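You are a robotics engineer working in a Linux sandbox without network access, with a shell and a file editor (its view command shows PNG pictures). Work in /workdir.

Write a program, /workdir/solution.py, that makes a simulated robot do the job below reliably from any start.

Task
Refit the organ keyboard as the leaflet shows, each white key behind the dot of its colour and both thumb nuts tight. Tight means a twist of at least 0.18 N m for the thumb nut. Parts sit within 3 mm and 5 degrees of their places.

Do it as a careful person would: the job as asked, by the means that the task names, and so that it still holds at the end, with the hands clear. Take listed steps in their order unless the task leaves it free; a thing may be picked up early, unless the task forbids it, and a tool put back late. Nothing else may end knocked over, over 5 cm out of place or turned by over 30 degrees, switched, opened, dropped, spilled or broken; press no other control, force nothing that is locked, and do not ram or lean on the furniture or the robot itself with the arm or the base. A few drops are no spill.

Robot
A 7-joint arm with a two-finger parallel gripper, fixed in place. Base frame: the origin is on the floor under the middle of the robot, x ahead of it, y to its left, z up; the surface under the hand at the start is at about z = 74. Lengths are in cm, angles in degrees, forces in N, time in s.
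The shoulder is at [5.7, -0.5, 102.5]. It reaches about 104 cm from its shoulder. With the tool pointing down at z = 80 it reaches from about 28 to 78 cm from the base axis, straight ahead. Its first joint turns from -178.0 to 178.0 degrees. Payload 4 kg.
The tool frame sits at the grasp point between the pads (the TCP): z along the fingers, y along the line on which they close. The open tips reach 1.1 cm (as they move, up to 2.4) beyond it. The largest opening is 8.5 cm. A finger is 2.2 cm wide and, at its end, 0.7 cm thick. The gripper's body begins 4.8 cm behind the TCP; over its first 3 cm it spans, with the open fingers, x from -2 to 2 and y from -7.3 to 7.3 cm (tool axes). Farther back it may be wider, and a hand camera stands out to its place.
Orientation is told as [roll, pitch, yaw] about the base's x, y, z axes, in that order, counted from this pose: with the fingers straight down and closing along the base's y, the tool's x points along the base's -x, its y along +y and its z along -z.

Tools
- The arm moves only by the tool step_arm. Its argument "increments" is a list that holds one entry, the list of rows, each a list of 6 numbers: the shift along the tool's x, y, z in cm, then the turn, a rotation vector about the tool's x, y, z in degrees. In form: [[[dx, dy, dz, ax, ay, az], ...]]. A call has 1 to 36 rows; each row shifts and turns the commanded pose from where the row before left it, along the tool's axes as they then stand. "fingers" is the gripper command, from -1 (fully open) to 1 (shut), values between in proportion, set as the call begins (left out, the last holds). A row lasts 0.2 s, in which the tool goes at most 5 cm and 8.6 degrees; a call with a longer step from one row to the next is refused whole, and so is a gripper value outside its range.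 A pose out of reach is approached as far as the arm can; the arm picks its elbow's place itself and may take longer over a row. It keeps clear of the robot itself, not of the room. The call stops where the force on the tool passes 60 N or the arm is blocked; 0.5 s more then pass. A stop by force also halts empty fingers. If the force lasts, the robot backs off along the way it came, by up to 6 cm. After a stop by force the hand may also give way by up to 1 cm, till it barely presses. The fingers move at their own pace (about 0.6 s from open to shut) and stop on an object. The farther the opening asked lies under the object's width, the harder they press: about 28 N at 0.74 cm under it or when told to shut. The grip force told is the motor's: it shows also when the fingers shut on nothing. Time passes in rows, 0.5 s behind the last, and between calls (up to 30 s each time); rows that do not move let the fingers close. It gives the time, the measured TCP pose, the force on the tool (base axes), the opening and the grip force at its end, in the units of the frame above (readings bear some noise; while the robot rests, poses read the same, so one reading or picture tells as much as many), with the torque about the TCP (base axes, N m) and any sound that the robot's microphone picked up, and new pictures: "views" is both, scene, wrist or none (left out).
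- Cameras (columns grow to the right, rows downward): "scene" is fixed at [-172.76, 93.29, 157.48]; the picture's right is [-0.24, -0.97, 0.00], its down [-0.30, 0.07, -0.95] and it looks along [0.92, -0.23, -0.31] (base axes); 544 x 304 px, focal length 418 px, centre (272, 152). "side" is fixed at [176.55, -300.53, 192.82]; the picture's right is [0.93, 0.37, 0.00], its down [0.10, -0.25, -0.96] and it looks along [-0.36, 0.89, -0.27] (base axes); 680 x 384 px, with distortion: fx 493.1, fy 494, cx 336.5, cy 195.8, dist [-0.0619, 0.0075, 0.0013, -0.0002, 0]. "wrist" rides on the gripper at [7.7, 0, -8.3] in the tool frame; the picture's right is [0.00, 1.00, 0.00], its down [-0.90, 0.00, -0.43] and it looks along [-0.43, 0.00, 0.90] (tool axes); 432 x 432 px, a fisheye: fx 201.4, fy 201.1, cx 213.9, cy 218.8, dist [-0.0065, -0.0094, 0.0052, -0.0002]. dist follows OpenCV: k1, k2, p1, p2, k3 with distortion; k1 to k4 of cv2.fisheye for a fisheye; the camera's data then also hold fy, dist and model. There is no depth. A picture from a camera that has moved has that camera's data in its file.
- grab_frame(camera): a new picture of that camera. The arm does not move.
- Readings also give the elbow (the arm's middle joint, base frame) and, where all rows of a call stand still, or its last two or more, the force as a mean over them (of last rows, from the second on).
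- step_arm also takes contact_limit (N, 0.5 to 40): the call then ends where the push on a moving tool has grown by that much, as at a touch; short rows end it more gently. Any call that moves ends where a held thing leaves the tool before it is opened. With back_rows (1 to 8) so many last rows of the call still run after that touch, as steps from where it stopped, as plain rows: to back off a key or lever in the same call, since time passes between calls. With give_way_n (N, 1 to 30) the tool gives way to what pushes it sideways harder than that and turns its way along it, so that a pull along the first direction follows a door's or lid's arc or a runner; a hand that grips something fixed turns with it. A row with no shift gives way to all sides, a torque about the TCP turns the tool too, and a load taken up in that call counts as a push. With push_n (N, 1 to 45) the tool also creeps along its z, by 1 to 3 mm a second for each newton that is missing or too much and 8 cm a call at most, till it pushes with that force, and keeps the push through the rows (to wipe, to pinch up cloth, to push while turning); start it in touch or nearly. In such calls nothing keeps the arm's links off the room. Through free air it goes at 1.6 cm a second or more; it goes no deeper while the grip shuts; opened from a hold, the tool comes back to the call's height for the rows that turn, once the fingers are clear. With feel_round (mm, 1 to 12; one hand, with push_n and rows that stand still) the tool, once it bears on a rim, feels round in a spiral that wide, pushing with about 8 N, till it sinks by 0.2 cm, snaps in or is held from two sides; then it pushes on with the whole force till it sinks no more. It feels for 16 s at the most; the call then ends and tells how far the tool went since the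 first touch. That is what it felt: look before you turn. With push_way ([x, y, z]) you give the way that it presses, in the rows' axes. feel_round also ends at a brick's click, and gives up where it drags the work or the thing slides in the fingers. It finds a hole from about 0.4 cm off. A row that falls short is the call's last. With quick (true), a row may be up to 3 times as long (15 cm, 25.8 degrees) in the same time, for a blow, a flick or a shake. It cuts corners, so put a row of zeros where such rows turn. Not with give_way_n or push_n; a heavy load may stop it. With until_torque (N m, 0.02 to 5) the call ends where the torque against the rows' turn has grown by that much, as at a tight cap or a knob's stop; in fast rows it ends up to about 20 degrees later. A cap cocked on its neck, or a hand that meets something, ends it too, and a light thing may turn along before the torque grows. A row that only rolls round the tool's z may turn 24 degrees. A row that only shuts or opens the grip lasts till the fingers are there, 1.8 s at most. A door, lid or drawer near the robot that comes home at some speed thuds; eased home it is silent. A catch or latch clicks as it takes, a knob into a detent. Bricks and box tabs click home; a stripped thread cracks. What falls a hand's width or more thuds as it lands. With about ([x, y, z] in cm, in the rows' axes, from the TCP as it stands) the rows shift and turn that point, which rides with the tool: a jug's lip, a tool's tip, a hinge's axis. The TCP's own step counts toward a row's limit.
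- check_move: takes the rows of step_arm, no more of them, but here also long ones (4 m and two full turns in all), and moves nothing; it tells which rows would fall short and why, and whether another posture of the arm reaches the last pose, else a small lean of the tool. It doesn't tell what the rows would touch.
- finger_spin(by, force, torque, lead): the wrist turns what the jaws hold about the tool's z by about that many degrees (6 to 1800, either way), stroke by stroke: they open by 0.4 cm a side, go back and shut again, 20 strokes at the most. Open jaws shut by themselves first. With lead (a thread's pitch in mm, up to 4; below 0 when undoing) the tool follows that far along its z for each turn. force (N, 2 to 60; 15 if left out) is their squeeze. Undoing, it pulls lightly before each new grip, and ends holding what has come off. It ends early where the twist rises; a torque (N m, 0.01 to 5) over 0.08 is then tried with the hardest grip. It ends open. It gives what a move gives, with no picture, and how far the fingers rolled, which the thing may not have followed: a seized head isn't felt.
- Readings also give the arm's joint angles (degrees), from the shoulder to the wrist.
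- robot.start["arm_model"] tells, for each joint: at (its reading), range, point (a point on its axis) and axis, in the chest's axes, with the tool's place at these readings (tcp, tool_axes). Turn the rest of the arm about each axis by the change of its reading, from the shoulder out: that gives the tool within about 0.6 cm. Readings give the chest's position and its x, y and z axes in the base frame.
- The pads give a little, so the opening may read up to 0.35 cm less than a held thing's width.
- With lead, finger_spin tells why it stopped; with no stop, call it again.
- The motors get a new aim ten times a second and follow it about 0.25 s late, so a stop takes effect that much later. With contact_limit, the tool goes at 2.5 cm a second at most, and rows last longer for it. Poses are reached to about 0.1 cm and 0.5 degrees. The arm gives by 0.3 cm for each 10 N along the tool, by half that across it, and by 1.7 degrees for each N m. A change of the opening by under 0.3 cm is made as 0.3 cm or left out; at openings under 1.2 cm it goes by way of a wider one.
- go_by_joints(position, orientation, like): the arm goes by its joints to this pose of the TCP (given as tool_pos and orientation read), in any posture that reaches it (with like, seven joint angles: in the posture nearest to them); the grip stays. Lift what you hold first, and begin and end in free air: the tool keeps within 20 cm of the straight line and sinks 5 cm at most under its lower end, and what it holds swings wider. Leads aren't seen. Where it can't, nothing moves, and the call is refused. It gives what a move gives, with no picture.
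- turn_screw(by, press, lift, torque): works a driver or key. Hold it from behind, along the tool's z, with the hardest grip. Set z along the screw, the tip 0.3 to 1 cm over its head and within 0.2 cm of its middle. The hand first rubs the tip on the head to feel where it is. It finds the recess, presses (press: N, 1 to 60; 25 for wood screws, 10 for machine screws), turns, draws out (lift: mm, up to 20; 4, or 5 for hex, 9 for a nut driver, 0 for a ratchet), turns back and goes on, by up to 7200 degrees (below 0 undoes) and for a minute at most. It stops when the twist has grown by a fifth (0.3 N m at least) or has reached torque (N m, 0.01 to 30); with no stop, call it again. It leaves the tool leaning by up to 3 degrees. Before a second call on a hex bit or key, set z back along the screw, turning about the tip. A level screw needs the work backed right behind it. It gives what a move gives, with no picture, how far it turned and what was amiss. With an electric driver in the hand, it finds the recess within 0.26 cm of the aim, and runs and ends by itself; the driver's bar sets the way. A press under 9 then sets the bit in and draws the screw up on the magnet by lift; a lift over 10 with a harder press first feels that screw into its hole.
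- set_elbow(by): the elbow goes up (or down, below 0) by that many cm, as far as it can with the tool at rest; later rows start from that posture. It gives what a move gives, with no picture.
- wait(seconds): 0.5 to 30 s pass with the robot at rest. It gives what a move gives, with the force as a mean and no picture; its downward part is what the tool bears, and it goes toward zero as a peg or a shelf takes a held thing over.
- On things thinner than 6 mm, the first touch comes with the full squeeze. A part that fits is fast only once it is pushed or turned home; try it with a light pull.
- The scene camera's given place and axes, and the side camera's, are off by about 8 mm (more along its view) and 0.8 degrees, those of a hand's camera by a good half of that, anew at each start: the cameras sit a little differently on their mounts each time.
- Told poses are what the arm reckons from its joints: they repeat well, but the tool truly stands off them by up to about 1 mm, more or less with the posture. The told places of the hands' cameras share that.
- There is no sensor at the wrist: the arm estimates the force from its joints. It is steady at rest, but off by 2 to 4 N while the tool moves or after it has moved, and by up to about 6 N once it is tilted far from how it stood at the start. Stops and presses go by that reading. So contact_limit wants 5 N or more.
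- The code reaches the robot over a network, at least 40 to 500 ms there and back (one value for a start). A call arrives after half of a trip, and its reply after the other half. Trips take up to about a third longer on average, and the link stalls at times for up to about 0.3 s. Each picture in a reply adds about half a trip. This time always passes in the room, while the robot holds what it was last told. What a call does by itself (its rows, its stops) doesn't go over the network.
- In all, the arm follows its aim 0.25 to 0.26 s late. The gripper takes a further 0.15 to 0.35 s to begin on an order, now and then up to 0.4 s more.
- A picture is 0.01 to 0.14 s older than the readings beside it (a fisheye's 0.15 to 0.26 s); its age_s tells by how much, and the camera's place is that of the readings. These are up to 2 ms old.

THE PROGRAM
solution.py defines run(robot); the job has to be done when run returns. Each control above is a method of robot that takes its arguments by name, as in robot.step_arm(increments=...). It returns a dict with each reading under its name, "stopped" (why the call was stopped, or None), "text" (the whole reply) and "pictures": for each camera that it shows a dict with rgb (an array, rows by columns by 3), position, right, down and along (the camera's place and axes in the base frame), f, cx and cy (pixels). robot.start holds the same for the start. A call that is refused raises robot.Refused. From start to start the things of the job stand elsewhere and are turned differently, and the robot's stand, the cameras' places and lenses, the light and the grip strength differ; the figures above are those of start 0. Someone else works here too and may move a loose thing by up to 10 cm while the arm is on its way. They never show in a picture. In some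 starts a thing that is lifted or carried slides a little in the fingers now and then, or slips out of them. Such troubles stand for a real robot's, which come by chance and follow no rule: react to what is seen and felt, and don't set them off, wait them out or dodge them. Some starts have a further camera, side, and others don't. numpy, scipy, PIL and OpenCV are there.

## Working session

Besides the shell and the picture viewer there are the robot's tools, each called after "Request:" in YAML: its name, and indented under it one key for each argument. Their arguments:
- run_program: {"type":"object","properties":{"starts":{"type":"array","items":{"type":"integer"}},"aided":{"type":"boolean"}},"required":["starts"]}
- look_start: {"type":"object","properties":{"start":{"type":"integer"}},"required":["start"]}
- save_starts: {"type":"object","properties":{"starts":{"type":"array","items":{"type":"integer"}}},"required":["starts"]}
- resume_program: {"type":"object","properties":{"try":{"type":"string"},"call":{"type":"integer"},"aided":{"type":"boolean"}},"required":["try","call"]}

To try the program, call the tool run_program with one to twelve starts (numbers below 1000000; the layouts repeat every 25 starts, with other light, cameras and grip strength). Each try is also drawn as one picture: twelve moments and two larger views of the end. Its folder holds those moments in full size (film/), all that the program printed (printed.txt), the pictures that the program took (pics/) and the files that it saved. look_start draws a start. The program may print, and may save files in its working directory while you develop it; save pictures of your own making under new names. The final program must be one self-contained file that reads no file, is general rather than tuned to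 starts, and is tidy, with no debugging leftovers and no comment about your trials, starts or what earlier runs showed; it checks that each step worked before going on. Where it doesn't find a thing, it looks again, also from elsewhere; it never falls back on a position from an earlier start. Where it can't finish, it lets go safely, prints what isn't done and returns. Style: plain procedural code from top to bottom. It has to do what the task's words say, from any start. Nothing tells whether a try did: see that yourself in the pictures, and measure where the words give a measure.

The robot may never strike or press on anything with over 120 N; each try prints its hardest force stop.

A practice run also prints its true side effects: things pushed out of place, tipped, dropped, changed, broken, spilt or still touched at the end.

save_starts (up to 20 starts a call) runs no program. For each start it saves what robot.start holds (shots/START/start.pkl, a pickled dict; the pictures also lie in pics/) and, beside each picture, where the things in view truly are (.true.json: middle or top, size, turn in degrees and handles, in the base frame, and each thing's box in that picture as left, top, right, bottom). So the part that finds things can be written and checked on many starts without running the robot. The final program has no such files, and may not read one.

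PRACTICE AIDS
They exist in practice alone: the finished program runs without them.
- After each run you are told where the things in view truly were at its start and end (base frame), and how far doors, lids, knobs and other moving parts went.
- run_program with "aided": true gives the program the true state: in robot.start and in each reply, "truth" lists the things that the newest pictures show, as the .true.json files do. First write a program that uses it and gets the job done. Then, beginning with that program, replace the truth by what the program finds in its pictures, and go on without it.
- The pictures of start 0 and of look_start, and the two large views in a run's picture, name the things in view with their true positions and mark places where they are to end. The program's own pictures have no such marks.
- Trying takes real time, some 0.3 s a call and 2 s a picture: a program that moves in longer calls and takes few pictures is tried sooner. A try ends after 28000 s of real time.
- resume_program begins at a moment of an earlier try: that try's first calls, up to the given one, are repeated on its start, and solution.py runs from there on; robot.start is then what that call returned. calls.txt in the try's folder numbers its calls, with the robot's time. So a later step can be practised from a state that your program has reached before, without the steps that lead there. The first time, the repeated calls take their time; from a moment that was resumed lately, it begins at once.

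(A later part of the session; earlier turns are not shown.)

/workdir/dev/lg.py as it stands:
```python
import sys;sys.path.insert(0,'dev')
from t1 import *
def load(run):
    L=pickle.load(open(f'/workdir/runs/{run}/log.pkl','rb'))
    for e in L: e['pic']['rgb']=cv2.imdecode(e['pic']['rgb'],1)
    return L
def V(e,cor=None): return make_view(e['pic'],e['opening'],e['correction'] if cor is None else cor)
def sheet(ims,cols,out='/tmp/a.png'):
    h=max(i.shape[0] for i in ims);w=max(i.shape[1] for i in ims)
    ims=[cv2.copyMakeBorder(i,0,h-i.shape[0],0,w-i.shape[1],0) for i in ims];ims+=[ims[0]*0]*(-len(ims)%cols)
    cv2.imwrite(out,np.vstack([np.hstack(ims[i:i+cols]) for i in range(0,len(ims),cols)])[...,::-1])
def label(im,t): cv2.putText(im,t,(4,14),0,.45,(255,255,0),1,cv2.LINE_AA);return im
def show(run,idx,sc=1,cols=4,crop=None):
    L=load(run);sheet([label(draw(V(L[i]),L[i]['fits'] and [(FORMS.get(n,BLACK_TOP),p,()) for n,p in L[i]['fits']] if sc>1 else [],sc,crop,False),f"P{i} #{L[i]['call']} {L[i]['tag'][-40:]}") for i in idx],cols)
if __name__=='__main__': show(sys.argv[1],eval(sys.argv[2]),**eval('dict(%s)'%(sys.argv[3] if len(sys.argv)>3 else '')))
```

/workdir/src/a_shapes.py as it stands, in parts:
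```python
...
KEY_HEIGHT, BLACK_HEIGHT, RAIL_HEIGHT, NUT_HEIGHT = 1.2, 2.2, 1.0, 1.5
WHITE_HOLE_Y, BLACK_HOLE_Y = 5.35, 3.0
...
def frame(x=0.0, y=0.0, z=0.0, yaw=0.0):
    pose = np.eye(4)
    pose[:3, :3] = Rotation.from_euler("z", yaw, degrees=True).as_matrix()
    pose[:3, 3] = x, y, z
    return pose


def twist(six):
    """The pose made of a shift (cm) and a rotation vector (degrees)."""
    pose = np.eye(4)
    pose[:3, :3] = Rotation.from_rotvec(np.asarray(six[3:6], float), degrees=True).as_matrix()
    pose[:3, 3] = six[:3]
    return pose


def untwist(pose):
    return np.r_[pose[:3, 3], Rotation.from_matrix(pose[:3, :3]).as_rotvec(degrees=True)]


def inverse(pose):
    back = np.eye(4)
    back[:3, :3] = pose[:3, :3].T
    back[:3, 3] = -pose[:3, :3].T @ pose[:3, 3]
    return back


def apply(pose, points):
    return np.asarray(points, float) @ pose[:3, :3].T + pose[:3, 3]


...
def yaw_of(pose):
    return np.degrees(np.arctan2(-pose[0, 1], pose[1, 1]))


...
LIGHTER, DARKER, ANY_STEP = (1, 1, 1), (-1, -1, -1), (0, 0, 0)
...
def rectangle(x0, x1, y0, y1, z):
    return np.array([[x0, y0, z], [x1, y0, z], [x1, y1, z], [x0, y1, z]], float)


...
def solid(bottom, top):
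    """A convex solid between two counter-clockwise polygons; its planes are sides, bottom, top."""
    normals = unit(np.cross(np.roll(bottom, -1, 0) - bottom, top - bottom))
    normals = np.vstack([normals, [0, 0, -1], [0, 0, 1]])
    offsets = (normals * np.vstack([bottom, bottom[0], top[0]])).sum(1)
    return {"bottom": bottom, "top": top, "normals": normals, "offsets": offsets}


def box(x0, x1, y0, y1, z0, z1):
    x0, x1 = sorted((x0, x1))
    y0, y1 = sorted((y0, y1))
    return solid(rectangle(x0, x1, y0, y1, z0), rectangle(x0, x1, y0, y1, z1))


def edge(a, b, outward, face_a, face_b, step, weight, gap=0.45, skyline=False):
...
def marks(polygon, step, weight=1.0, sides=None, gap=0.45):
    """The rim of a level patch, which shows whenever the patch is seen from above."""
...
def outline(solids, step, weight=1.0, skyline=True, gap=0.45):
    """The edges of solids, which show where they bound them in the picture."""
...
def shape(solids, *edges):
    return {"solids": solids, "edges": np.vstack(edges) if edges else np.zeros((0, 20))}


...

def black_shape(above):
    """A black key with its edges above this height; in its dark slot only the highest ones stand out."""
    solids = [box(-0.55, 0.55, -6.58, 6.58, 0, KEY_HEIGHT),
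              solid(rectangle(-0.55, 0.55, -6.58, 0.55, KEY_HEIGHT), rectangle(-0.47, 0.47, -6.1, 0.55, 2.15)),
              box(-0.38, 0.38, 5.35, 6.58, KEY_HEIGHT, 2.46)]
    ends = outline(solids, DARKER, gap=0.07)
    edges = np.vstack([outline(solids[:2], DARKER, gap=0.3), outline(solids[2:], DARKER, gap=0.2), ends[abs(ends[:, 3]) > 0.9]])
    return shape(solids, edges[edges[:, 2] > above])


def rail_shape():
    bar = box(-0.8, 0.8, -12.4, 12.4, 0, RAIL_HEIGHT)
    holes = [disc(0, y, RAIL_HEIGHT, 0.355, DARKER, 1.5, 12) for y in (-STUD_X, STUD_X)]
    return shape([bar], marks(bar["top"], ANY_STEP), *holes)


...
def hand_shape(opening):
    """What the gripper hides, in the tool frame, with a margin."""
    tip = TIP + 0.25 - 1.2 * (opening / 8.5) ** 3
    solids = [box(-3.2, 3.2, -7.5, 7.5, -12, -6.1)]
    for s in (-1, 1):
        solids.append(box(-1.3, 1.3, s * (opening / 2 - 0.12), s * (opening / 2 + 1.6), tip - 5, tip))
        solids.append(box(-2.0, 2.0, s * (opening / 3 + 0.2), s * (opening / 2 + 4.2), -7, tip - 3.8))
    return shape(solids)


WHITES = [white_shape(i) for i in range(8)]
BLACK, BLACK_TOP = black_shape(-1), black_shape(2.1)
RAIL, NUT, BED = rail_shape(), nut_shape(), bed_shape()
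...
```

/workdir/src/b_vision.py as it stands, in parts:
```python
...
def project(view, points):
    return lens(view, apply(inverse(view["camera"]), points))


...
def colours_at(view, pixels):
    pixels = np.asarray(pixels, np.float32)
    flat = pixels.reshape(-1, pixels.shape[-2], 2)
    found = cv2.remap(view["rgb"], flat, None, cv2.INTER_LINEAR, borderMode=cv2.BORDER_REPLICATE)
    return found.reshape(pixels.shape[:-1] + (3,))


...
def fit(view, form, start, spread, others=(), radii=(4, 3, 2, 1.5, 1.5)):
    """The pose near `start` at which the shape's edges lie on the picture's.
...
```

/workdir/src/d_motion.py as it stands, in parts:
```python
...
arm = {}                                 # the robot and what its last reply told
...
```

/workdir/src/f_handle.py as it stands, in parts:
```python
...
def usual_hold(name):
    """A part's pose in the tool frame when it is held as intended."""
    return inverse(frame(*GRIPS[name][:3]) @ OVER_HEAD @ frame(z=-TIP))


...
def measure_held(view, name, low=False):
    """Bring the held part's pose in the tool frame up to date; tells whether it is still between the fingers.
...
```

View /tmp/a.png

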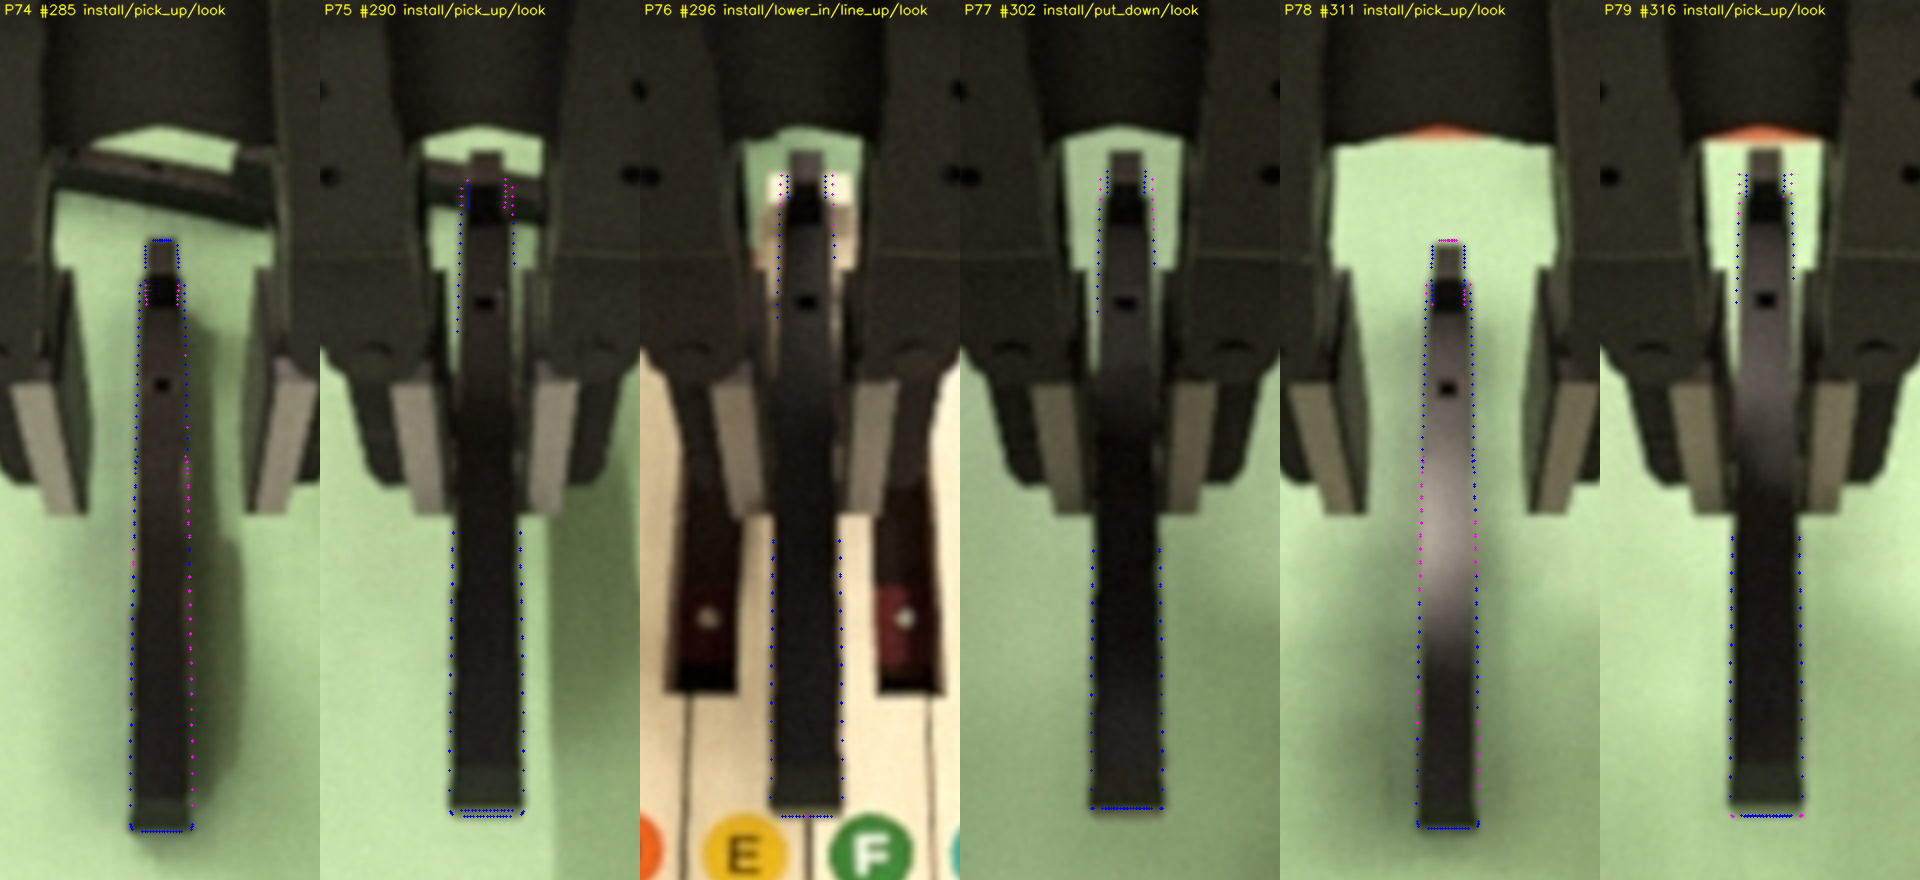

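```bash
cd /workdir && cat > /tmp/p.py <<'E'
import sys;sys.path.insert(0,'/workdir/dev')
from lg import *
im=np.full((4*200,1500,3),255,np.uint8)
for k,run in enumerate(['021_start4','021_start5','021_start6','011_start2']):
  L=load(run)
  for x in range(-8,9):
    cv2.line(im,(int((x+8)*88),k*200),(int((x+8)*88),k*200+199),(220,220,220));cv2.putText(im,str(x),(int((x+8)*88),k*200+12),0,.4,(0,0,0))
  n=0
  for i,e in enumerate(L):
    if e['opening']<1.16 and e['fits'] and e['fits'][0][0] in('black','top') and e['opening']>1:
      v=V(e); p=v['tool']@usual_hold('black')
      n+=1
      if n%2: continue
      ys=np.arange(-8,8.9,0.02)
      c=colours_at(v,project(v,apply(p,np.c_[0*ys,ys,0*ys+1.2])))
      col=tuple(np.random.randint(0,200,3).tolist())
      cv2.polylines(im,[np.c_[(ys+8)*88,k*200+199-np.minimum(c.mean(1),130)*1.5].astype(np.int32)],False,col,1,cv2.LINE_AA)
cv2.imwrite('/tmp/a.png',im)
E
python3 /tmp/p.py
```

```text
(no output)
```

View /tmp/a.png

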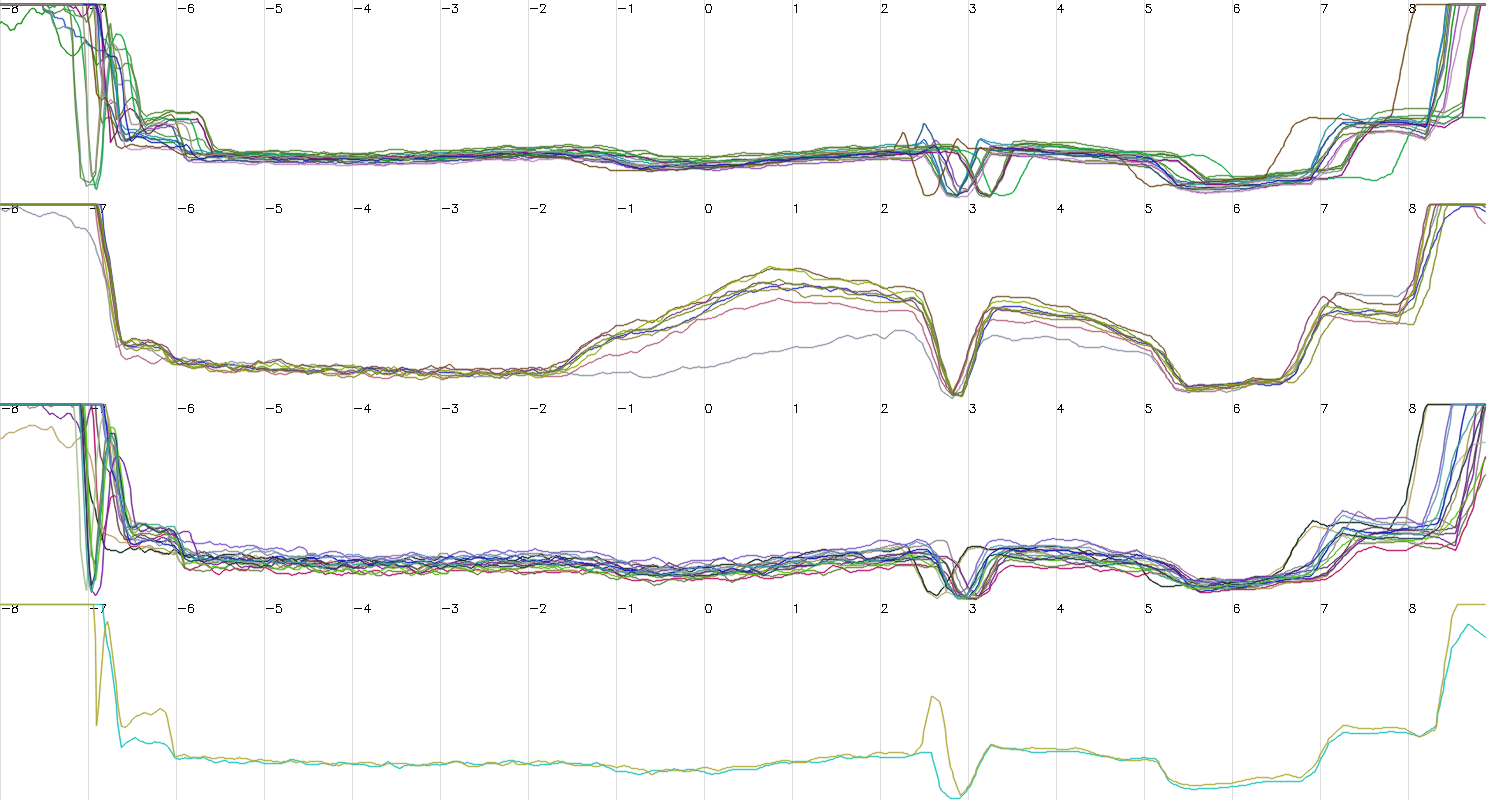

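```bash
cd /workdir && python3 - <<'E'
import re
s=open('src/a_shapes.py').read()
old=s[s.index('def black_shape(above):'):s.index('def rail_shape():')]
new='''def black_shape(behind):
    """A black key with its edges behind this y; in its dark slot only its tail can be made out."""
    solids = [box(-0.55, 0.55, -6.58, 6.58, 0, KEY_HEIGHT),
              solid(rectangle(-0.55, 0.55, -6.58, 0.55, KEY_HEIGHT), rectangle(-0.47, 0.47, -6.1, 0.55, 2.15)),
              box(-0.38, 0.38, 5.35, 6.58, KEY_HEIGHT, 2.46)]
    hole = rectangle(-0.23, 0.23, BLACK_HOLE_Y - 0.23, BLACK_HOLE_Y + 0.23, KEY_HEIGHT)
    knob_face = [edge(*solids[2][rim][:2], [0, -1, 0], [0, -1, 0], [0, 0, 0], step, 1.0, 0.07)
                 for rim, step in (("bottom", DARKER), ("top", LIGHTER))]
    ends = outline(solids, DARKER, gap=0.07)
    edges = np.vstack([marks(hole, DARKER, sides=(0, 2), gap=0.07), *knob_face, outline(solids[2:], DARKER, gap=0.2),
                       ends[abs(ends[:, 3]) > 0.9]])
    if behind > 0:
        return shape(solids, edges[edges[:, 1] > behind])
    return shape(solids, edges, outline(solids[:2], DARKER, gap=0.3))


'''
s=s.replace(old,new).replace('BLACK, BLACK_TOP = black_shape(-1), black_shape(2.1)','BLACK, BLACK_TOP = black_shape(-9), black_shape(2)')
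open('src/a_shapes.py','w').write(s)
s=open('src/a_shapes.py').read()
s=s.replace('box(-3.2, 3.2, -7.5, 7.5, -12, -6.1)','box(-1.2, 1.2, -7.5, 7.5, -12, -5.0)')
open('src/a_shapes.py','w').write(s)
E
cat > dev/t5.py <<'E'
import sys;sys.path.insert(0,'/workdir/dev')
from lg import *
np.set_printoptions(precision=2)
for run in ['021_start4','021_start5','021_start6','011_start2']:
  L=load(run);print(run)
  for i,e in enumerate(L):
    if not e['fits'] or e['fits'][0][0] not in('black','top'): continue
    v=V(e)
    if 2.4<e['opening']<2.68 and 'pick_up' in e['tag']:
      p=e['fits'][0][1]; p=frame(*p[:2,3],e['table_z'],yaw_of(p))
      q,sh=fit(v,BLACK,p,(.1,1,.3,4,.1,.3),(),(3,2,1.5,1.5))
      print(' table',i,untwist(inverse(p)@q)[1:4],'%.2f'%sh)
    elif 1<e['opening']<1.16:
      p=v['tool']@usual_hold('black')
      q,sh=fit(v,BLACK,p,(.1,1,.3,4,.1,.3),(),(7,5,3));q,sh=fit(v,BLACK,q,(.1,1,.3,4,.1,.3),(),(3,2,1.5,1.5))
      q2,sh2=fit(v,BLACK_TOP,q,(.02,.002,.3,3,.05,.05),(),(3,2,1.5,1.5))
      print('   held',i,e['tag'][8:-5],untwist(inverse(p)@q)[1:4],'%.2f'%sh,untwist(inverse(p)@q2)[1:4],'%.2f'%sh2)
E
python3 dev/t5.py | head -120
```

```text
021_start4
 table 80 [ 0.24 -0.95  9.86] 0.83
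   held 81 pick_up [ 0.04 -0.21  1.54] 0.95 [ 0.04 -0.17  0.98] 0.89
   held 82 lower_in/line_up [ 0.08 -0.3   2.26] 0.93 [ 0.08 -0.22  1.18] 0.89
   held 83 lower_in/line_up [-0.92  1.34 -8.42] 0.71 [-0.99  0.87 -2.96] 0.73
   held 84 lower_in [ -0.87   1.64 -11.92] 0.74 [-0.99  1.06 -5.67] 0.69
 table 86 [ 0.25 -0.88  9.61] 0.84
   held 87 pick_up [ 0.06 -0.34  2.19] 0.92 [ 0.06 -0.27  1.26] 0.86
   held 88 lower_in/line_up [ 0.05 -0.32  2.03] 0.92 [ 0.05 -0.23  0.87] 0.86
   held 89 lower_in/line_up [-0.55  0.42 -2.4 ] 0.85 [-0.55  0.42 -2.35] 0.82
   held 90 lower_in [ -0.95   1.68 -12.37] 0.75 [ -0.95   1.7  -12.62] 0.61
 table 92 [ 0.16 -0.57  5.3 ] 0.81
   held 93 pick_up [ 0.06 -0.34  2.27] 0.91 [ 0.06 -0.25  1.  ] 0.89
   held 94 lower_in/line_up [ 0.08 -0.38  2.55] 0.91 [ 0.08 -0.28  1.13] 0.87
   held 95 lower_in/line_up [-0.54  0.45 -2.8 ] 0.84 [-0.55  0.41 -2.27] 0.80
   held 96 lower_in [ -0.79   1.41 -10.86] 0.76 [-0.9   0.84 -4.68] 0.72
 table 98 [ 0.3  -1.04 10.9 ] 0.81
   held 99 pick_up [0.12 0.02 0.05] 0.89 [ 0.12  0.1  -1.03] 0.91
   held 100 lower_in/line_up [ 0.14 -0.01  0.17] 0.87 [ 0.14  0.08 -1.01] 0.87
   held 101 lower_in/line_up [-0.32  0.34 -0.77] 0.81 [-0.32  0.54 -2.99] 0.79
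   held 102 lower_in [-0.59  1.4  -9.95] 0.73 [-0.67  0.97 -5.4 ] 0.72
   held 103 lower_in/line_up [-0.32  0.59 -3.57] 0.85 [-0.32  0.59 -3.57] 0.78
   held 104 lower_in/line_up [-0.3   0.19  0.68] 0.79 [-0.3   0.56 -3.37] 0.78
   held 105 lower_in/line_up [-0.16  0.19 -0.17] 0.82 [-0.16  0.41 -2.68] 0.81
   held 106 lower_in [-0.64  1.43 -9.85] 0.73 [-0.72  1.   -5.4 ] 0.70
   held 107 lower_in/line_up [ 0.14 -0.02  0.28] 0.86 [ 0.14  0.1  -1.26] 0.88
   held 108 lower_in/line_up [-0.34  0.24  0.43] 0.79 [-0.34  0.59 -3.44] 0.78
   held 109 lower_in [-0.82  1.56 -7.1 ] 0.72 [-0.87  1.19 -3.22] 0.70
   held 110 lower_in/line_up [-0.26  0.54  0.13] 0.87 [-0.26  0.57 -0.21] 0.87
   held 111 lower_in [-0.61  1.55 -8.19] 0.74 [-0.69  0.99 -2.04] 0.76
 table 113 [ 0.1  -0.38  2.95] 0.80
   held 114 pick_up [ 0.11 -0.31  2.02] 0.92 [ 0.11 -0.21  0.71] 0.89
   held 115 lower_in/line_up [ 0.14 -0.7   2.62] 0.87 [ 0.14 -0.55  0.67] 0.87
   held 116 put_down [ 0.14 -0.7   2.79] 0.89 [ 0.14 -0.59  1.3 ] 0.84
 table 117 [ 0.13 -0.37  2.79] 0.80
   held 118 pick_up [ 0.21 -0.48  3.28] 0.88 [ 0.2  -0.27  0.73] 0.82
   held 119 lower_in/line_up [ 0.2  -0.46  3.07] 0.88 [ 0.19 -0.27  0.64] 0.84
   held 120 lower_in/line_up [-0.39  0.15 -0.15] 0.74 [-0.39  0.37 -2.56] 0.81
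   held 121 lower_in/line_up [-0.35  0.33 -2.48] 0.85 [-0.35  0.32 -2.33] 0.81
   held 122 lower_in [ -0.79   1.56 -11.7 ] 0.74 [-0.83  1.36 -9.44] 0.61
021_start5
 table 74 [ 0.11 -0.71  7.17] 0.80
   held 75 pick_up [ 0.07 -0.42  2.65] 0.88 [ 0.07 -0.35  1.84] 0.85
   held 76 lower_in/line_up [-0.05 -0.32  3.23] 0.86 [-0.05 -0.16  0.82] 0.89
   held 77 put_down [ 0.1  -0.43  2.62] 0.92 [ 0.1  -0.36  1.74] 0.86
 table 78 [ 0.1  -0.57  5.09] 0.78
   held 79 pick_up [-0.05 -0.22  2.41] 0.90 [-0.05 -0.08  0.06] 0.85
   held 80 put_down [-0.04 -0.25  2.56] 0.91 [-0.05 -0.12  0.76] 0.88
 table 81 [ 0.16 -0.71  6.81] 0.78
   held 82 pick_up [ 0.17 -0.39  1.98] 0.91 [ 0.16 -0.3   0.58] 0.85
   held 83 put_down [ 0.19 -0.42  2.39] 0.92 [ 0.19 -0.37  1.72] 0.88
 table 84 [ 0.1  -0.48  4.5 ] 0.71
   held 85 pick_up [-0.01 -0.32  2.23] 0.91 [-0.02 -0.19  0.41] 0.88
   held 86 put_down [ 0.2  -0.5   2.69] 0.91 [ 0.19 -0.42  1.61] 0.85
 table 87 [ 0.11 -0.57  5.59] 0.79
   held 88 pick_up [ 0.1  -0.41  2.72] 0.89 [ 0.09 -0.3   1.06] 0.86
   held 89 put_down [ 0.11 -0.43  2.94] 0.89 [ 0.1  -0.37  2.09] 0.83
 table 90 [ 0.1  -0.55  5.32] 0.79
   held 91 pick_up [ 0.17 -0.38  2.69] 0.92 [ 0.17 -0.32  1.73] 0.87
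   held 92 put_down [ 0.2  -0.4   2.79] 0.93 [ 0.19 -0.35  2.1 ] 0.87
 table 93 [ 0.1  -0.54  5.38] 0.78
   held 94 pick_up [ 0.19 -0.49  2.5 ] 0.91 [ 0.18 -0.4   1.27] 0.87
   held 95 put_down [ 0.2  -0.49  2.51] 0.92 [ 0.2  -0.47  2.19] 0.87
 table 96 [ 0.1  -0.52  4.68] 0.78
   held 97 pick_up [ 0.18 -0.42  2.64] 0.92 [ 0.17 -0.35  1.55] 0.87
   held 98 put_down [ 0.18 -0.42  2.72] 0.92 [ 0.18 -0.38  2.12] 0.88
021_start6
 table 68 [ 0.14 -0.67  8.23] 0.85
   held 69 pick_up [ 0.03 -0.08  1.66] 0.93 [ 0.03 -0.02  0.94] 0.86
   held 70 lower_in/line_up [ 0.07 -0.12  2.28] 0.91 [ 0.06 -0.09  1.95] 0.87
   held 71 lower_in/line_up [-0.39  0.39 -0.75] 0.78 [-0.39  0.46 -1.62] 0.86
   held 72 lower_in [ -0.82   1.79 -12.08] 0.71 [-0.97  1.1  -4.54] 0.74
 table 74 [ 0.15 -0.87  7.88] 0.81
   held 75 pick_up [-0.22 -0.23  1.42] 0.88 [-0.22 -0.13 -0.  ] 0.87
   held 76 lower_in/line_up [-0.2  -0.25  1.56] 0.91 [-0.21 -0.19  0.83] 0.89
   held 77 lower_in/line_up [-0.53  1.33 -7.1 ] 0.67 [-0.52  1.43 -8.17] 0.62
   held 78 put_down [-0.22 -0.23  1.31] 0.92 [-0.22 -0.16  0.3 ] 0.88
 table 79 [ 0.13 -0.46  4.14] 0.83
   held 80 pick_up [ 0.02 -0.16  2.41] 0.92 [ 0.01 -0.06  1.09] 0.85
   held 81 lower_in/line_up [ 0.02 -0.13  2.99] 0.88 [ 0.01 -0.07  2.12] 0.78
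   held 82 lower_in/line_up [-0.37  0.44 -1.86] 0.80 [-0.37  0.44 -1.83] 0.72
   held 83 lower_in/line_up [-0.4   0.52 -2.77] 0.77 [-0.4   0.45 -1.8 ] 0.75
   held 84 lower_in [ -0.79   1.68 -11.68] 0.70 [-0.91  1.07 -5.16] 0.69
 table 86 [ 0.09 -0.39  3.67] 0.83
   held 87 pick_up [-0.1   0.01  1.53] 0.90 [-0.1   0.1   0.42] 0.90
   held 88 put_down [-0.1   0.02  1.57] 0.90 [-0.1   0.1   0.46] 0.91
 table 89 [ 0.17 -0.68  7.88] 0.80
   held 90 pick_up [-0.02 -0.25  2.09] 0.86 [-0.02 -0.09  0.04] 0.84
   held 91 lower_in/line_up [-0.02 -0.21  2.51] 0.89 [-0.02 -0.22  3.39] 0.70
   held 92 lower_in/line_up [-0.51  0.48 -2.89] 0.80 [-0.52  0.45 -2.52] 0.84
   held 93 lower_in [ -0.77   1.29 -11.84] 0.69 [-0.86  0.84 -4.36] 0.74
 table 95 [ 0.19 -0.77  9.31] 0.79
   held 96 pick_up [ 0.04 -0.01  0.17] 0.89 [ 0.04  0.09 -1.08] 0.88
   held 97 lower_in/line_up [ 0.    0.09 -0.91] 0.85 [ 0.    0.16 -1.79] 0.83
   held 98 lower_in/line_up [-0.24  0.1   1.61] 0.80 [-0.25  0.34 -1.3 ] 0.84
   held 99 lower_in [ -0.71   1.45 -12.24] 0.64 [-0.8   1.04 -5.18] 0.74
 table 101 [ 0.13 -0.64  8.03] 0.79
   held 102 pick_up [ 0.12 -0.35  3.08] 0.89 [ 0.11 -0.2   1.22] 0.85
   held 103 lower_in/line_up [ 0.12 -0.29  2.7 ] 0.90 [ 0.12 -0.25  2.16] 0.85
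   held 104 lower_in/line_up [-0.09 -0.32  9.94] 0.72 [-0.13 -0.12  7.23] 0.58
   held 105 put_down [ 0.09 -0.26  2.1 ] 0.90 [ 0.09 -0.14  0.52] 0.89
 table 106 [ 0.14 -0.51  5.22] 0.81
   held 107 pick_up [ 0.05 -0.27  1.9 ] 0.89 [ 0.04 -0.15  0.27] 0.88
   held 108 lower_in/line_up [ 0.06 -0.27  1.97] 0.90 [ 0.05 -0.2   1.11] 0.86
   held 109 lower_in/line_up [-0.56  0.7  -6.6 ] 0.74 [-0.56  0.63 -5.22] 0.56
   held 110 lower_in/line_up [-0.49  0.5  -3.42] 0.80 [-0.49  0.43 -2.48] 0.82
   held 111 lower_in/line_up [-0.1  -0.6  11.07] 0.74 [-0.08 -0.7  12.74] 0.62
   held 112 lower_in [-0.4   0.61 -4.65] 0.72 [-0.42  0.38 -1.97] 0.73
011_start2
 table 2 [ 0.15 -0.67  6.71] 0.83
   held 3 pick_up [-0.09 -0.1   1.07] 0.94 [-0.09 -0.04  0.31] 0.88
   held 4 place_key/line_up [-0.09 -0.11  1.21] 0.91 [-0.09 -0.05  0.33] 0.88
   held 5 place_key/line_up [-0.37  0.24 -0.79] 0.88 [-0.37  0.26 -1.03] 0.89
   held 6 place_key [ -0.75   1.63 -12.53] 0.68 [-0.89  0.98 -5.19] 0.79
```

```bash
cd /workdir && cat > /tmp/p.py <<'E'
import sys;sys.path.insert(0,'/workdir/dev')
from lg import *
np.set_printoptions(precision=2)
feats=[(-6.58,0,-1),(2.77,1.2,-1),(3.23,1.2,1),(5.35,1.2,-1),(5.35,2.46,1),(6.58,2.46,1)]
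def meas(v,p):
    out=[]
    for y,z,sg in feats:
        ys=np.arange(y-1,y+1,0.01)
        c=np.mean([colours_at(v,project(v,apply(p,np.c_[0*ys+x,ys,0*ys+z]))).mean(1) for x in (-.1,0,.1)],0)
        g=np.gradient(cv2.GaussianBlur(c[None],(0,0),4)[0])*sg
        g[abs(ys-y)>.45]=0
        m=np.clip(g-.55*g.max(),0,None);out.append((m*ys).sum()/m.sum())
    return np.array(out)
T=[];H=[]
for run in ['021_start4','021_start5','021_start6','011_start2']:
  L=load(run);t=[];h=[]
  for i,e in enumerate(L[:-1]):
    if e['fits'] and e['fits'][0][0]=='black' and 2.4<e['opening']<2.68 and 'pick_up' in e['tag'] and L[i+1]['opening']<1.2:
      p=e['fits'][0][1]; p=frame(*p[:2,3],e['table_z'],yaw_of(p))
      a=meas(V(e),p);t.append(a-(a[0]+6.58))
      v=V(L[i+1]);q=L[i+1]['fits'][0][1];o=untwist(inverse(v['tool']@usual_hold('black'))@q);o[3]=0
      b=meas(v,v['tool']@usual_hold('black')@twist(o));h.append(b-(b[0]+6.58))
  print(run,'table',np.mean(t,0),np.std(t,0),'\n           held ',np.mean(h,0),np.std(h,0))
E
python3 /tmp/p.py
```

```text
021_start4 table [-6.58  2.74  3.16  5.3   5.25  6.48] [0.   0.04 0.05 0.04 0.03 0.05] 
           held  [-6.58  2.73  3.17  5.31  5.19  6.48] [0.   0.08 0.05 0.09 0.06 0.11]
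021_start5 table [-6.58  2.64  3.06  5.25  5.17  6.39] [0.   0.02 0.03 0.02 0.04 0.02] 
           held  [-6.58  2.68  3.08  5.3   5.19  6.43] [0.   0.04 0.03 0.04 0.04 0.04]
021_start6 table [-6.58  2.71  3.09  5.32  5.17  6.47] [0.   0.06 0.04 0.05 0.04 0.05] 
           held  [-6.58  2.76  3.16  5.33  5.23  6.51] [0.   0.03 0.05 0.09 0.06 0.11]
011_start2 table [-6.58  2.66  3.09  5.24  5.23  6.44] [0. 0. 0. 0. 0. 0.] 
           held  [-6.58  2.82  3.3   5.42  5.39  6.67] [0. 0. 0. 0. 0. 0.]
```

```bash
cd /workdir && for r in 021_start4 021_start5 021_start6; do echo $r; grep ">> " runs/$r/trace.txt | awk '/ends/{p2=p1;p1=$0} /LOWER .* True/{print p2 "   ->  " p1}' | cut -c1-140; done; python3 -c "
import json;d=json.load(open('/workdir/start0/pics/000_wrist.true.json')) if 0 else None
import glob
f=sorted(glob.glob('/workdir/shots/3/pics/*scene*.true.json'))[0]
d=json.load(open(f));d=d if isinstance(d,list) else d.get('things',d)
for t in d: print({k:v for k,v in t.items() if k!='box'})
" | cut -c1-200 | grep -i "black\|nut\|rail" | head -5
```

```text
021_start4
>> ends red [ 0.   -0.07  0.04 -0.04 -0.07  0.06]   ->  >> ends red [ 0.   -0.03  0.56 -0.04 -0.03  0.6 ]
>> ends orange [-0.02  0.01 -0.01  0.07  0.01  0.04]   ->  >> ends orange [ 0.07 -0.01  0.07  0.01 -0.01  0.02]
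>> ends yellow [ 0.07 -0.02  0.06 -0.05 -0.02  0.03]   ->  >> ends yellow [ 0.01  0.01  0.06  0.03  0.01 -0.03]
>> ends green [ 0.01  0.04  0.03  0.01  0.04 -0.02]   ->  >> ends green [ 0.03 -0.03  0.33  0.05 -0.03  0.36]
>> ends teal [-0.03  0.04 -0.06 -0.05  0.04 -0.  ]   ->  >> ends teal [ 0.01  0.04  0.06 -0.01  0.04 -0.  ]
>> ends blue [-0.02  0.03 -0.04 -0.02  0.03 -0.01]   ->  >> ends blue [-0.04  0.03  0.05 -0.04  0.03 -0.01]
>> ends purple [ 0.01  0.03 -0.07  0.03  0.03 -0.01]   ->  >> ends purple [-0.02 -0.03  0.09 -0.01 -0.03  0.03]
>> ends pink [ 0.02 -0.02  0.01 -0.   -0.02 -0.05]   ->  >> ends pink [0.02 0.01 0.42 0.   0.01 0.55]
>> ends black [ 0.01  0.02 -0.13 -0.    0.02  0.09]   ->  >> ends black [-0.   -0.1   0.38 -0.03 -0.1   0.14]
>> ends black [0.04 0.03 0.09 0.02 0.03 0.12]   ->  >> ends black [ 0.03 -0.01  0.29  0.01 -0.01  0.25]
>> ends black [-0.05  0.03 -0.04 -0.02  0.03 -0.07]   ->  >> ends black [-0.05  0.01  0.23 -0.02  0.01  0.17]
>> ends black [-0.01  0.02  0.04 -0.01  0.02 -0.04]   ->  >> ends black [ 0.01 -0.14  0.46  0.   -0.14  0.49]
>> ends black [ 0.   -0.07  0.    0.   -0.07 -0.03]   ->  >> ends black [-0.02 -0.    0.12  0.05 -0.01  0.23]
021_start5
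>> ends red [ 0.06  0.   -0.05 -0.03  0.    0.02]   ->  >> ends red [ 0.07 -0.01  0.56  0.01 -0.01  0.54]
>> ends orange [-0.02  0.03 -0.02 -0.02  0.03 -0.  ]   ->  >> ends orange [ 0.02  0.01  0.09 -0.04  0.01  0.07]
>> ends yellow [ 0.07  0.02 -0.01 -0.01  0.02 -0.01]   ->  >> ends yellow [ 0.05 -0.    0.11 -0.02 -0.    0.1 ]
>> ends green [-0.06  0.02 -0.04  0.04  0.02  0.08]   ->  >> ends green [0.03 0.01 0.42 0.01 0.01 0.5 ]
>> ends teal [-0.02 -0.03 -0.01 -0.03 -0.03 -0.03]   ->  >> ends teal [-0.03 -0.03  0.1  -0.02 -0.03  0.11]
>> ends blue [ 0.05 -0.07  0.02 -0.03 -0.07 -0.02]   ->  >> ends blue [-0.09 -0.09  0.04 -0.06 -0.09  0.08]
>> ends purple [ 0.01 -0.03  0.07 -0.03 -0.03  0.04]   ->  >> ends purple [-0.01 -0.02  0.04  0.01 -0.02  0.08]
>> ends pink [ 0.04 -0.02  0.03  0.08 -0.02  0.08]   ->  >> ends pink [ 0.07 -0.05  0.56 -0.02 -0.05  0.43]
021_start6
>> ends red [-0.03  0.04 -0.03  0.02  0.04  0.07]   ->  >> ends red [-0.03 -0.01  0.5   0.02 -0.01  0.6 ]
>> ends orange [ 0.04 -0.02  0.01  0.03 -0.02 -0.05]   ->  >> ends orange [-0.    0.01  0.08  0.    0.01  0.02]
>> ends yellow [ 0.07 -0.05  0.01 -0.02 -0.05  0.  ]   ->  >> ends yellow [-0.02 -0.    0.09  0.04 -0.    0.03]
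>> ends green [ 0.06  0.03 -0.02  0.02  0.03  0.05]   ->  >> ends green [-0.03 -0.    0.32  0.07 -0.    0.38]
>> ends teal [ 0.01  0.01  0.02  0.03  0.01 -0.01]   ->  >> ends teal [0.04 0.02 0.09 0.04 0.02 0.01]
>> ends blue [-0.06  0.02 -0.04 -0.01  0.02  0.09]   ->  >> ends blue [-0.   -0.02  0.08 -0.02 -0.02  0.1 ]
>> ends purple [-0.03 -0.01 -0.06  0.05 -0.01 -0.03]   ->  >> ends purple [ 0.05 -0.04  0.08 -0.01 -0.04 -0.02]
>> ends pink [ 0.01  0.    0.05 -0.04  0.   -0.02]   ->  >> ends pink [ 0.04  0.01  0.46 -0.02  0.01  0.41]
>> ends black [ 0.04  0.03  0.12  0.07  0.03 -0.04]   ->  >> ends black [0.04 0.06 0.3  0.07 0.06 0.31]
>> ends black [-0.01 -0.03 -0.03  0.02 -0.03 -0.08]   ->  >> ends black [ 0.03  0.05  0.32 -0.04  0.05  0.3 ]
>> ends black [-0.04  0.02  0.25 -0.05  0.02 -0.13]   ->  >> ends black [0.03 0.03 0.24 0.02 0.03 0.17]
>> ends black [ 0.05  0.   -0.1   0.04  0.    0.05]   ->  >> ends black [ 0.05 -0.01  0.39  0.04 -0.01  0.49]
>> ends black [ 0.04  0.02 -0.38  0.07 -0.01  0.35]   ->  >> ends black [ 0.03 -0.01  0.45  0.04 -0.02 -0.09]
>> ends rail [-0.    0.02  0.1   0.03  0.02 -0.1 ]   ->  >> ends rail [-0.04  0.06  1.78 -0.02  0.06  1.79]
>> ends nut [-0.06 -0.03 -0.02 -0.06 -0.03 -0.02]   ->  >> ends nut [-0.13 -0.04  0.65 -0.13 -0.04  0.65]
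{'name': 'black key', 'centre': [21.0, 65.8, 75.2], 'size': [1.1, 13.2, 2.5], 'yaw': 38.0, 'tilt': 0, 'foot_top_z': [74.0, 76.5]}
{'name': 'black key', 'centre': [25.3, 68.4, 75.2], 'size': [1.1, 13.2, 2.5], 'yaw': 49.0, 'tilt': 0, 'foot_top_z': [74.0, 76.5]}
{'name': 'black key', 'centre': [63.6, 11.4, 75.2], 'size': [1.1, 13.2, 2.5], 'yaw': -64.0, 'tilt': 0, 'foot_top_z': [74.0, 76.5]}
{'name': 'black key', 'centre': [7.7, 75.2, 75.2], 'size': [1.1, 13.2, 2.5], 'yaw': -42.0, 'tilt': 0, 'foot_top_z': [74.0, 76.5]}
{'name': 'black key', 'centre': [60.5, 31.0, 75.2], 'size': [1.1, 13.2, 2.5], 'yaw': -135.0, 'tilt': 0, 'foot_top_z': [74.0, 76.5]}
```

```bash
cd /workdir && python3 - <<'E'
s=open('src/a_shapes.py').read()
s=s.replace("box(-0.55, 0.55, -6.58, 6.58, 0, KEY_HEIGHT),","box(-0.55, 0.55, -6.55, 6.6, 0, KEY_HEIGHT),")
s=s.replace("solid(rectangle(-0.55, 0.55, -6.58, 0.55, KEY_HEIGHT)","solid(rectangle(-0.55, 0.55, -6.55, 0.55, KEY_HEIGHT)")
s=s.replace("box(-0.38, 0.38, 5.35, 6.58, KEY_HEIGHT, 2.46)]","box(-0.38, 0.38, 5.37, 6.6, KEY_HEIGHT, 2.39)]")
s=s.replace("hole = rectangle(-0.23, 0.23, BLACK_HOLE_Y - 0.23, BLACK_HOLE_Y + 0.23, KEY_HEIGHT)","hole = rectangle(-0.23, 0.23, BLACK_HOLE_Y - 0.22, BLACK_HOLE_Y + 0.21, KEY_HEIGHT)")
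open('src/a_shapes.py','w').write(s)
E
cat > dev/t5.py <<'E'
import sys;sys.path.insert(0,'/workdir/dev')
from lg import *
np.set_printoptions(precision=2)
for run in sys.argv[1:]:
  L=load(run);print(run)
  for i,e in enumerate(L):
    if not e['fits'] or e['fits'][0][0] not in('black','top') or not 1<e['opening']<1.16: continue
    v=V(e);arm['opening']=e['opening']
    if 'pick_up' in e['tag']:
      o=untwist(inverse(v['tool']@usual_hold('black'))@e['fits'][0][1]);o[3]=0;arm['held']=usual_hold('black')@twist(o);print()
    low=e['fits'][0][0]=='top'
    S=[];f0=fit
    def ff(*a,**k):
        r=f0(*a,**k);S.append(r[1]);return r
    import t1;t1.fit=ff
    measure_held(v,'black',low);t1.fit=f0
    o=untwist(inverse(usual_hold('black'))@arm['held'])
    print(f" P{i}{'L' if low else ' '} y{o[1]:.2f} p{o[3]:.1f} s{max(S[1::2]):.2f}/{len(S)//2}",end=' |')
  print()
E
python3 dev/t5.py 021_start4 021_start5 021_start6 011_start2 012_start2 013_start2 014_start2
```

```text
021_start4

 P81  y-0.08 p0.3 s0.94/1 | P82  y-0.08 p0.2 s0.87/1 | P83L y-0.08 p0.1 s0.81/1 | P84L y-0.08 p0.3 s0.88/1 |
 P87  y-0.10 p-0.1 s0.87/1 | P88  y-0.10 p-0.0 s0.88/1 | P89L y-0.10 p-0.0 s0.93/1 | P90L y-0.11 p-0.0 s0.91/1 |
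 P93  y-0.08 p0.4 s0.88/1 | P94  y-0.08 p0.3 s0.87/1 | P95L y-0.08 p0.3 s0.93/1 | P96L y-0.08 p0.3 s0.91/1 |
 P99  y-0.01 p-1.2 s0.86/1 | P100  y-0.01 p-1.4 s0.85/1 | P101L y-0.01 p-1.4 s0.91/1 | P102L y-0.01 p-1.4 s0.92/1 | P103L y-0.01 p-1.3 s0.91/1 | P104L y-0.01 p-1.4 s0.90/1 | P105L y-0.01 p-1.3 s0.91/1 | P106L y-0.01 p-1.3 s0.91/1 | P107  y-0.01 p-1.3 s0.86/1 | P108L y-0.01 p-1.4 s0.91/1 | P109L y-0.00 p2.4 s0.90/1 | P110L y-0.00 p2.4 s0.91/1 | P111L y-0.00 p2.5 s0.91/1 |
 P114  y-0.05 p-0.1 s0.83/1 | P115  y-0.19 p-2.8 s0.70/9 | P116  y-0.20 p-2.7 s0.70/9 |
 P118  y0.02 p0.6 s0.86/1 | P119  y0.02 p0.5 s0.84/1 | P120L y0.02 p0.5 s0.91/1 | P121L y0.02 p0.4 s0.91/1 | P122L y0.02 p0.7 s0.87/1 |
021_start5

 P75  y-0.16 p0.5 s0.86/1 | P76  y-0.15 p0.8 s0.87/1 | P77  y-0.05 p-0.5 s0.81/1 |
 P79  y-0.15 p0.5 s0.89/1 | P80  y-0.14 p0.5 s0.90/1 |
 P82  y0.01 p-1.1 s0.81/1 | P83  y0.03 p-1.0 s0.81/1 |
 P85  y-0.11 p0.6 s0.87/1 | P86  y0.03 p-0.7 s0.82/1 |
 P88  y-0.05 p-0.6 s0.81/1 | P89  y-0.05 p-0.5 s0.82/1 |
 P91  y0.02 p-0.8 s0.78/1 | P92  y0.03 p-0.9 s0.79/1 |
 P94  y-0.00 p-1.7 s0.77/1 | P95  y0.01 p-1.7 s0.77/1 |
 P97  y0.01 p-0.9 s0.78/1 | P98  y0.01 p-1.1 s0.78/1 |
021_start6

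 P69  y-0.05 p0.9 s0.91/1 | P70  y-0.03 p0.9 s0.87/1 | P71L y-0.03 p0.8 s0.91/1 | P72L y-0.03 p0.9 s0.88/1 |
 P75  y-0.31 p0.1 s0.87/1 | P76  y-0.30 p0.1 s0.88/1 | P77L y-0.30 p-0.0 s0.87/1 | P78  y-0.31 p-0.0 s0.90/1 |
 P80  y-0.09 p0.8 s0.92/1 | P81  y-0.07 p1.7 s0.85/1 | P82L y-0.07 p0.9 s0.77/1 | P83L y-0.07 p0.8 s0.89/1 | P84L y-0.07 p0.7 s0.91/1 |
 P87  y-0.21 p-0.2 s0.85/1 | P88  y-0.21 p-0.1 s0.86/1 |
 P90  y-0.12 p0.7 s0.84/1 | P91  y-0.11 p1.3 s0.83/1 | P92L y-0.11 p0.5 s0.92/1 | P93L y-0.11 p0.6 s0.92/1 |
 P96  y-0.06 p-1.0 s0.88/1 | P97  y-0.05 p-1.0 s0.88/1 | P98L y-0.05 p-0.4 s0.84/1 | P99L y-0.05 p-0.4 s0.93/1 |
 P102  y-0.00 p0.9 s0.86/1 | P103  y0.01 p0.6 s0.83/1 | P104L y0.01 p0.8 s0.74/5 | P105  y-0.00 p0.8 s0.89/1 |
 P107  y-0.05 p0.4 s0.87/1 | P108  y-0.05 p0.5 s0.88/1 | P109L y-0.05 p0.2 s0.72/5 | P110L y-0.05 p0.4 s0.92/1 | P111L y-0.05 p4.0 s0.54/5 | P112L y-0.05 p0.8 s0.83/1 |
011_start2

 P3  y-0.12 p1.5 s0.94/1 | P4  y-0.12 p1.5 s0.90/1 | P5  y0.57 p-5.9 s0.74/9 | P6  y-0.22 p1.0 s0.72/9 |
012_start2

 P3  y-0.07 p0.5 s0.94/1 | P4  y-0.07 p0.5 s0.83/1 |
013_start2

 P3  y-0.16 p0.8 s0.94/1 | P4  y-0.16 p0.8 s0.93/1 |
014_start2

 P3  y-0.15 p-0.0 s0.94/1 | P4  y-0.15 p-0.0 s0.92/1 | P5L y-0.15 p-0.1 s0.89/1 | P6L y-0.15 p-0.0 s0.89/1 | P7  y-0.15 p-0.0 s0.90/1 | P8L y-0.15 p0.1 s0.89/1 | P9L y-0.15 p0.1 s0.91/1 |
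 P12  y-0.15 p0.9 s0.93/1 | P13  y-0.15 p1.0 s0.94/1 | P14L y-0.15 p0.9 s0.90/1 | P15L y-0.15 p0.9 s0.89/1 | P16L y-0.15 p1.1 s0.88/1 |
 P19  y-0.10 p0.5 s0.92/1 | P20  y-0.09 p0.5 s0.90/1 | P21L y-0.09 p0.5 s0.88/1 | P22L y-0.09 p0.6 s0.89/1 |
 P25  y-0.15 p0.2 s0.93/1 | P26  y-0.14 p0.2 s0.92/1 | P27L y-0.14 p0.2 s0.88/1 | P28L y-0.14 p0.2 s0.88/1 | P29L y-0.14 p0.2 s0.87/1 | P30  y-0.14 p0.3 s0.89/1 | P31L y-0.14 p0.3 s0.87/1 | P32L y-0.14 p0.2 s0.86/1 | P33L y-0.14 p0.3 s0.83/1 |
 P36  y-0.13 p0.4 s0.91/1 | P37  y-0.13 p0.5 s0.93/1 | P38L y-0.13 p0.5 s0.86/1 | P39L y-0.13 p0.5 s0.81/1 |
```

```bash
cd /workdir && python3 dev/lg.py 021_start6 "[104,108,109,110,111,112]" "sc=4,cols=6,crop=(175,60,255,280)"
```

```text
(no output)
```

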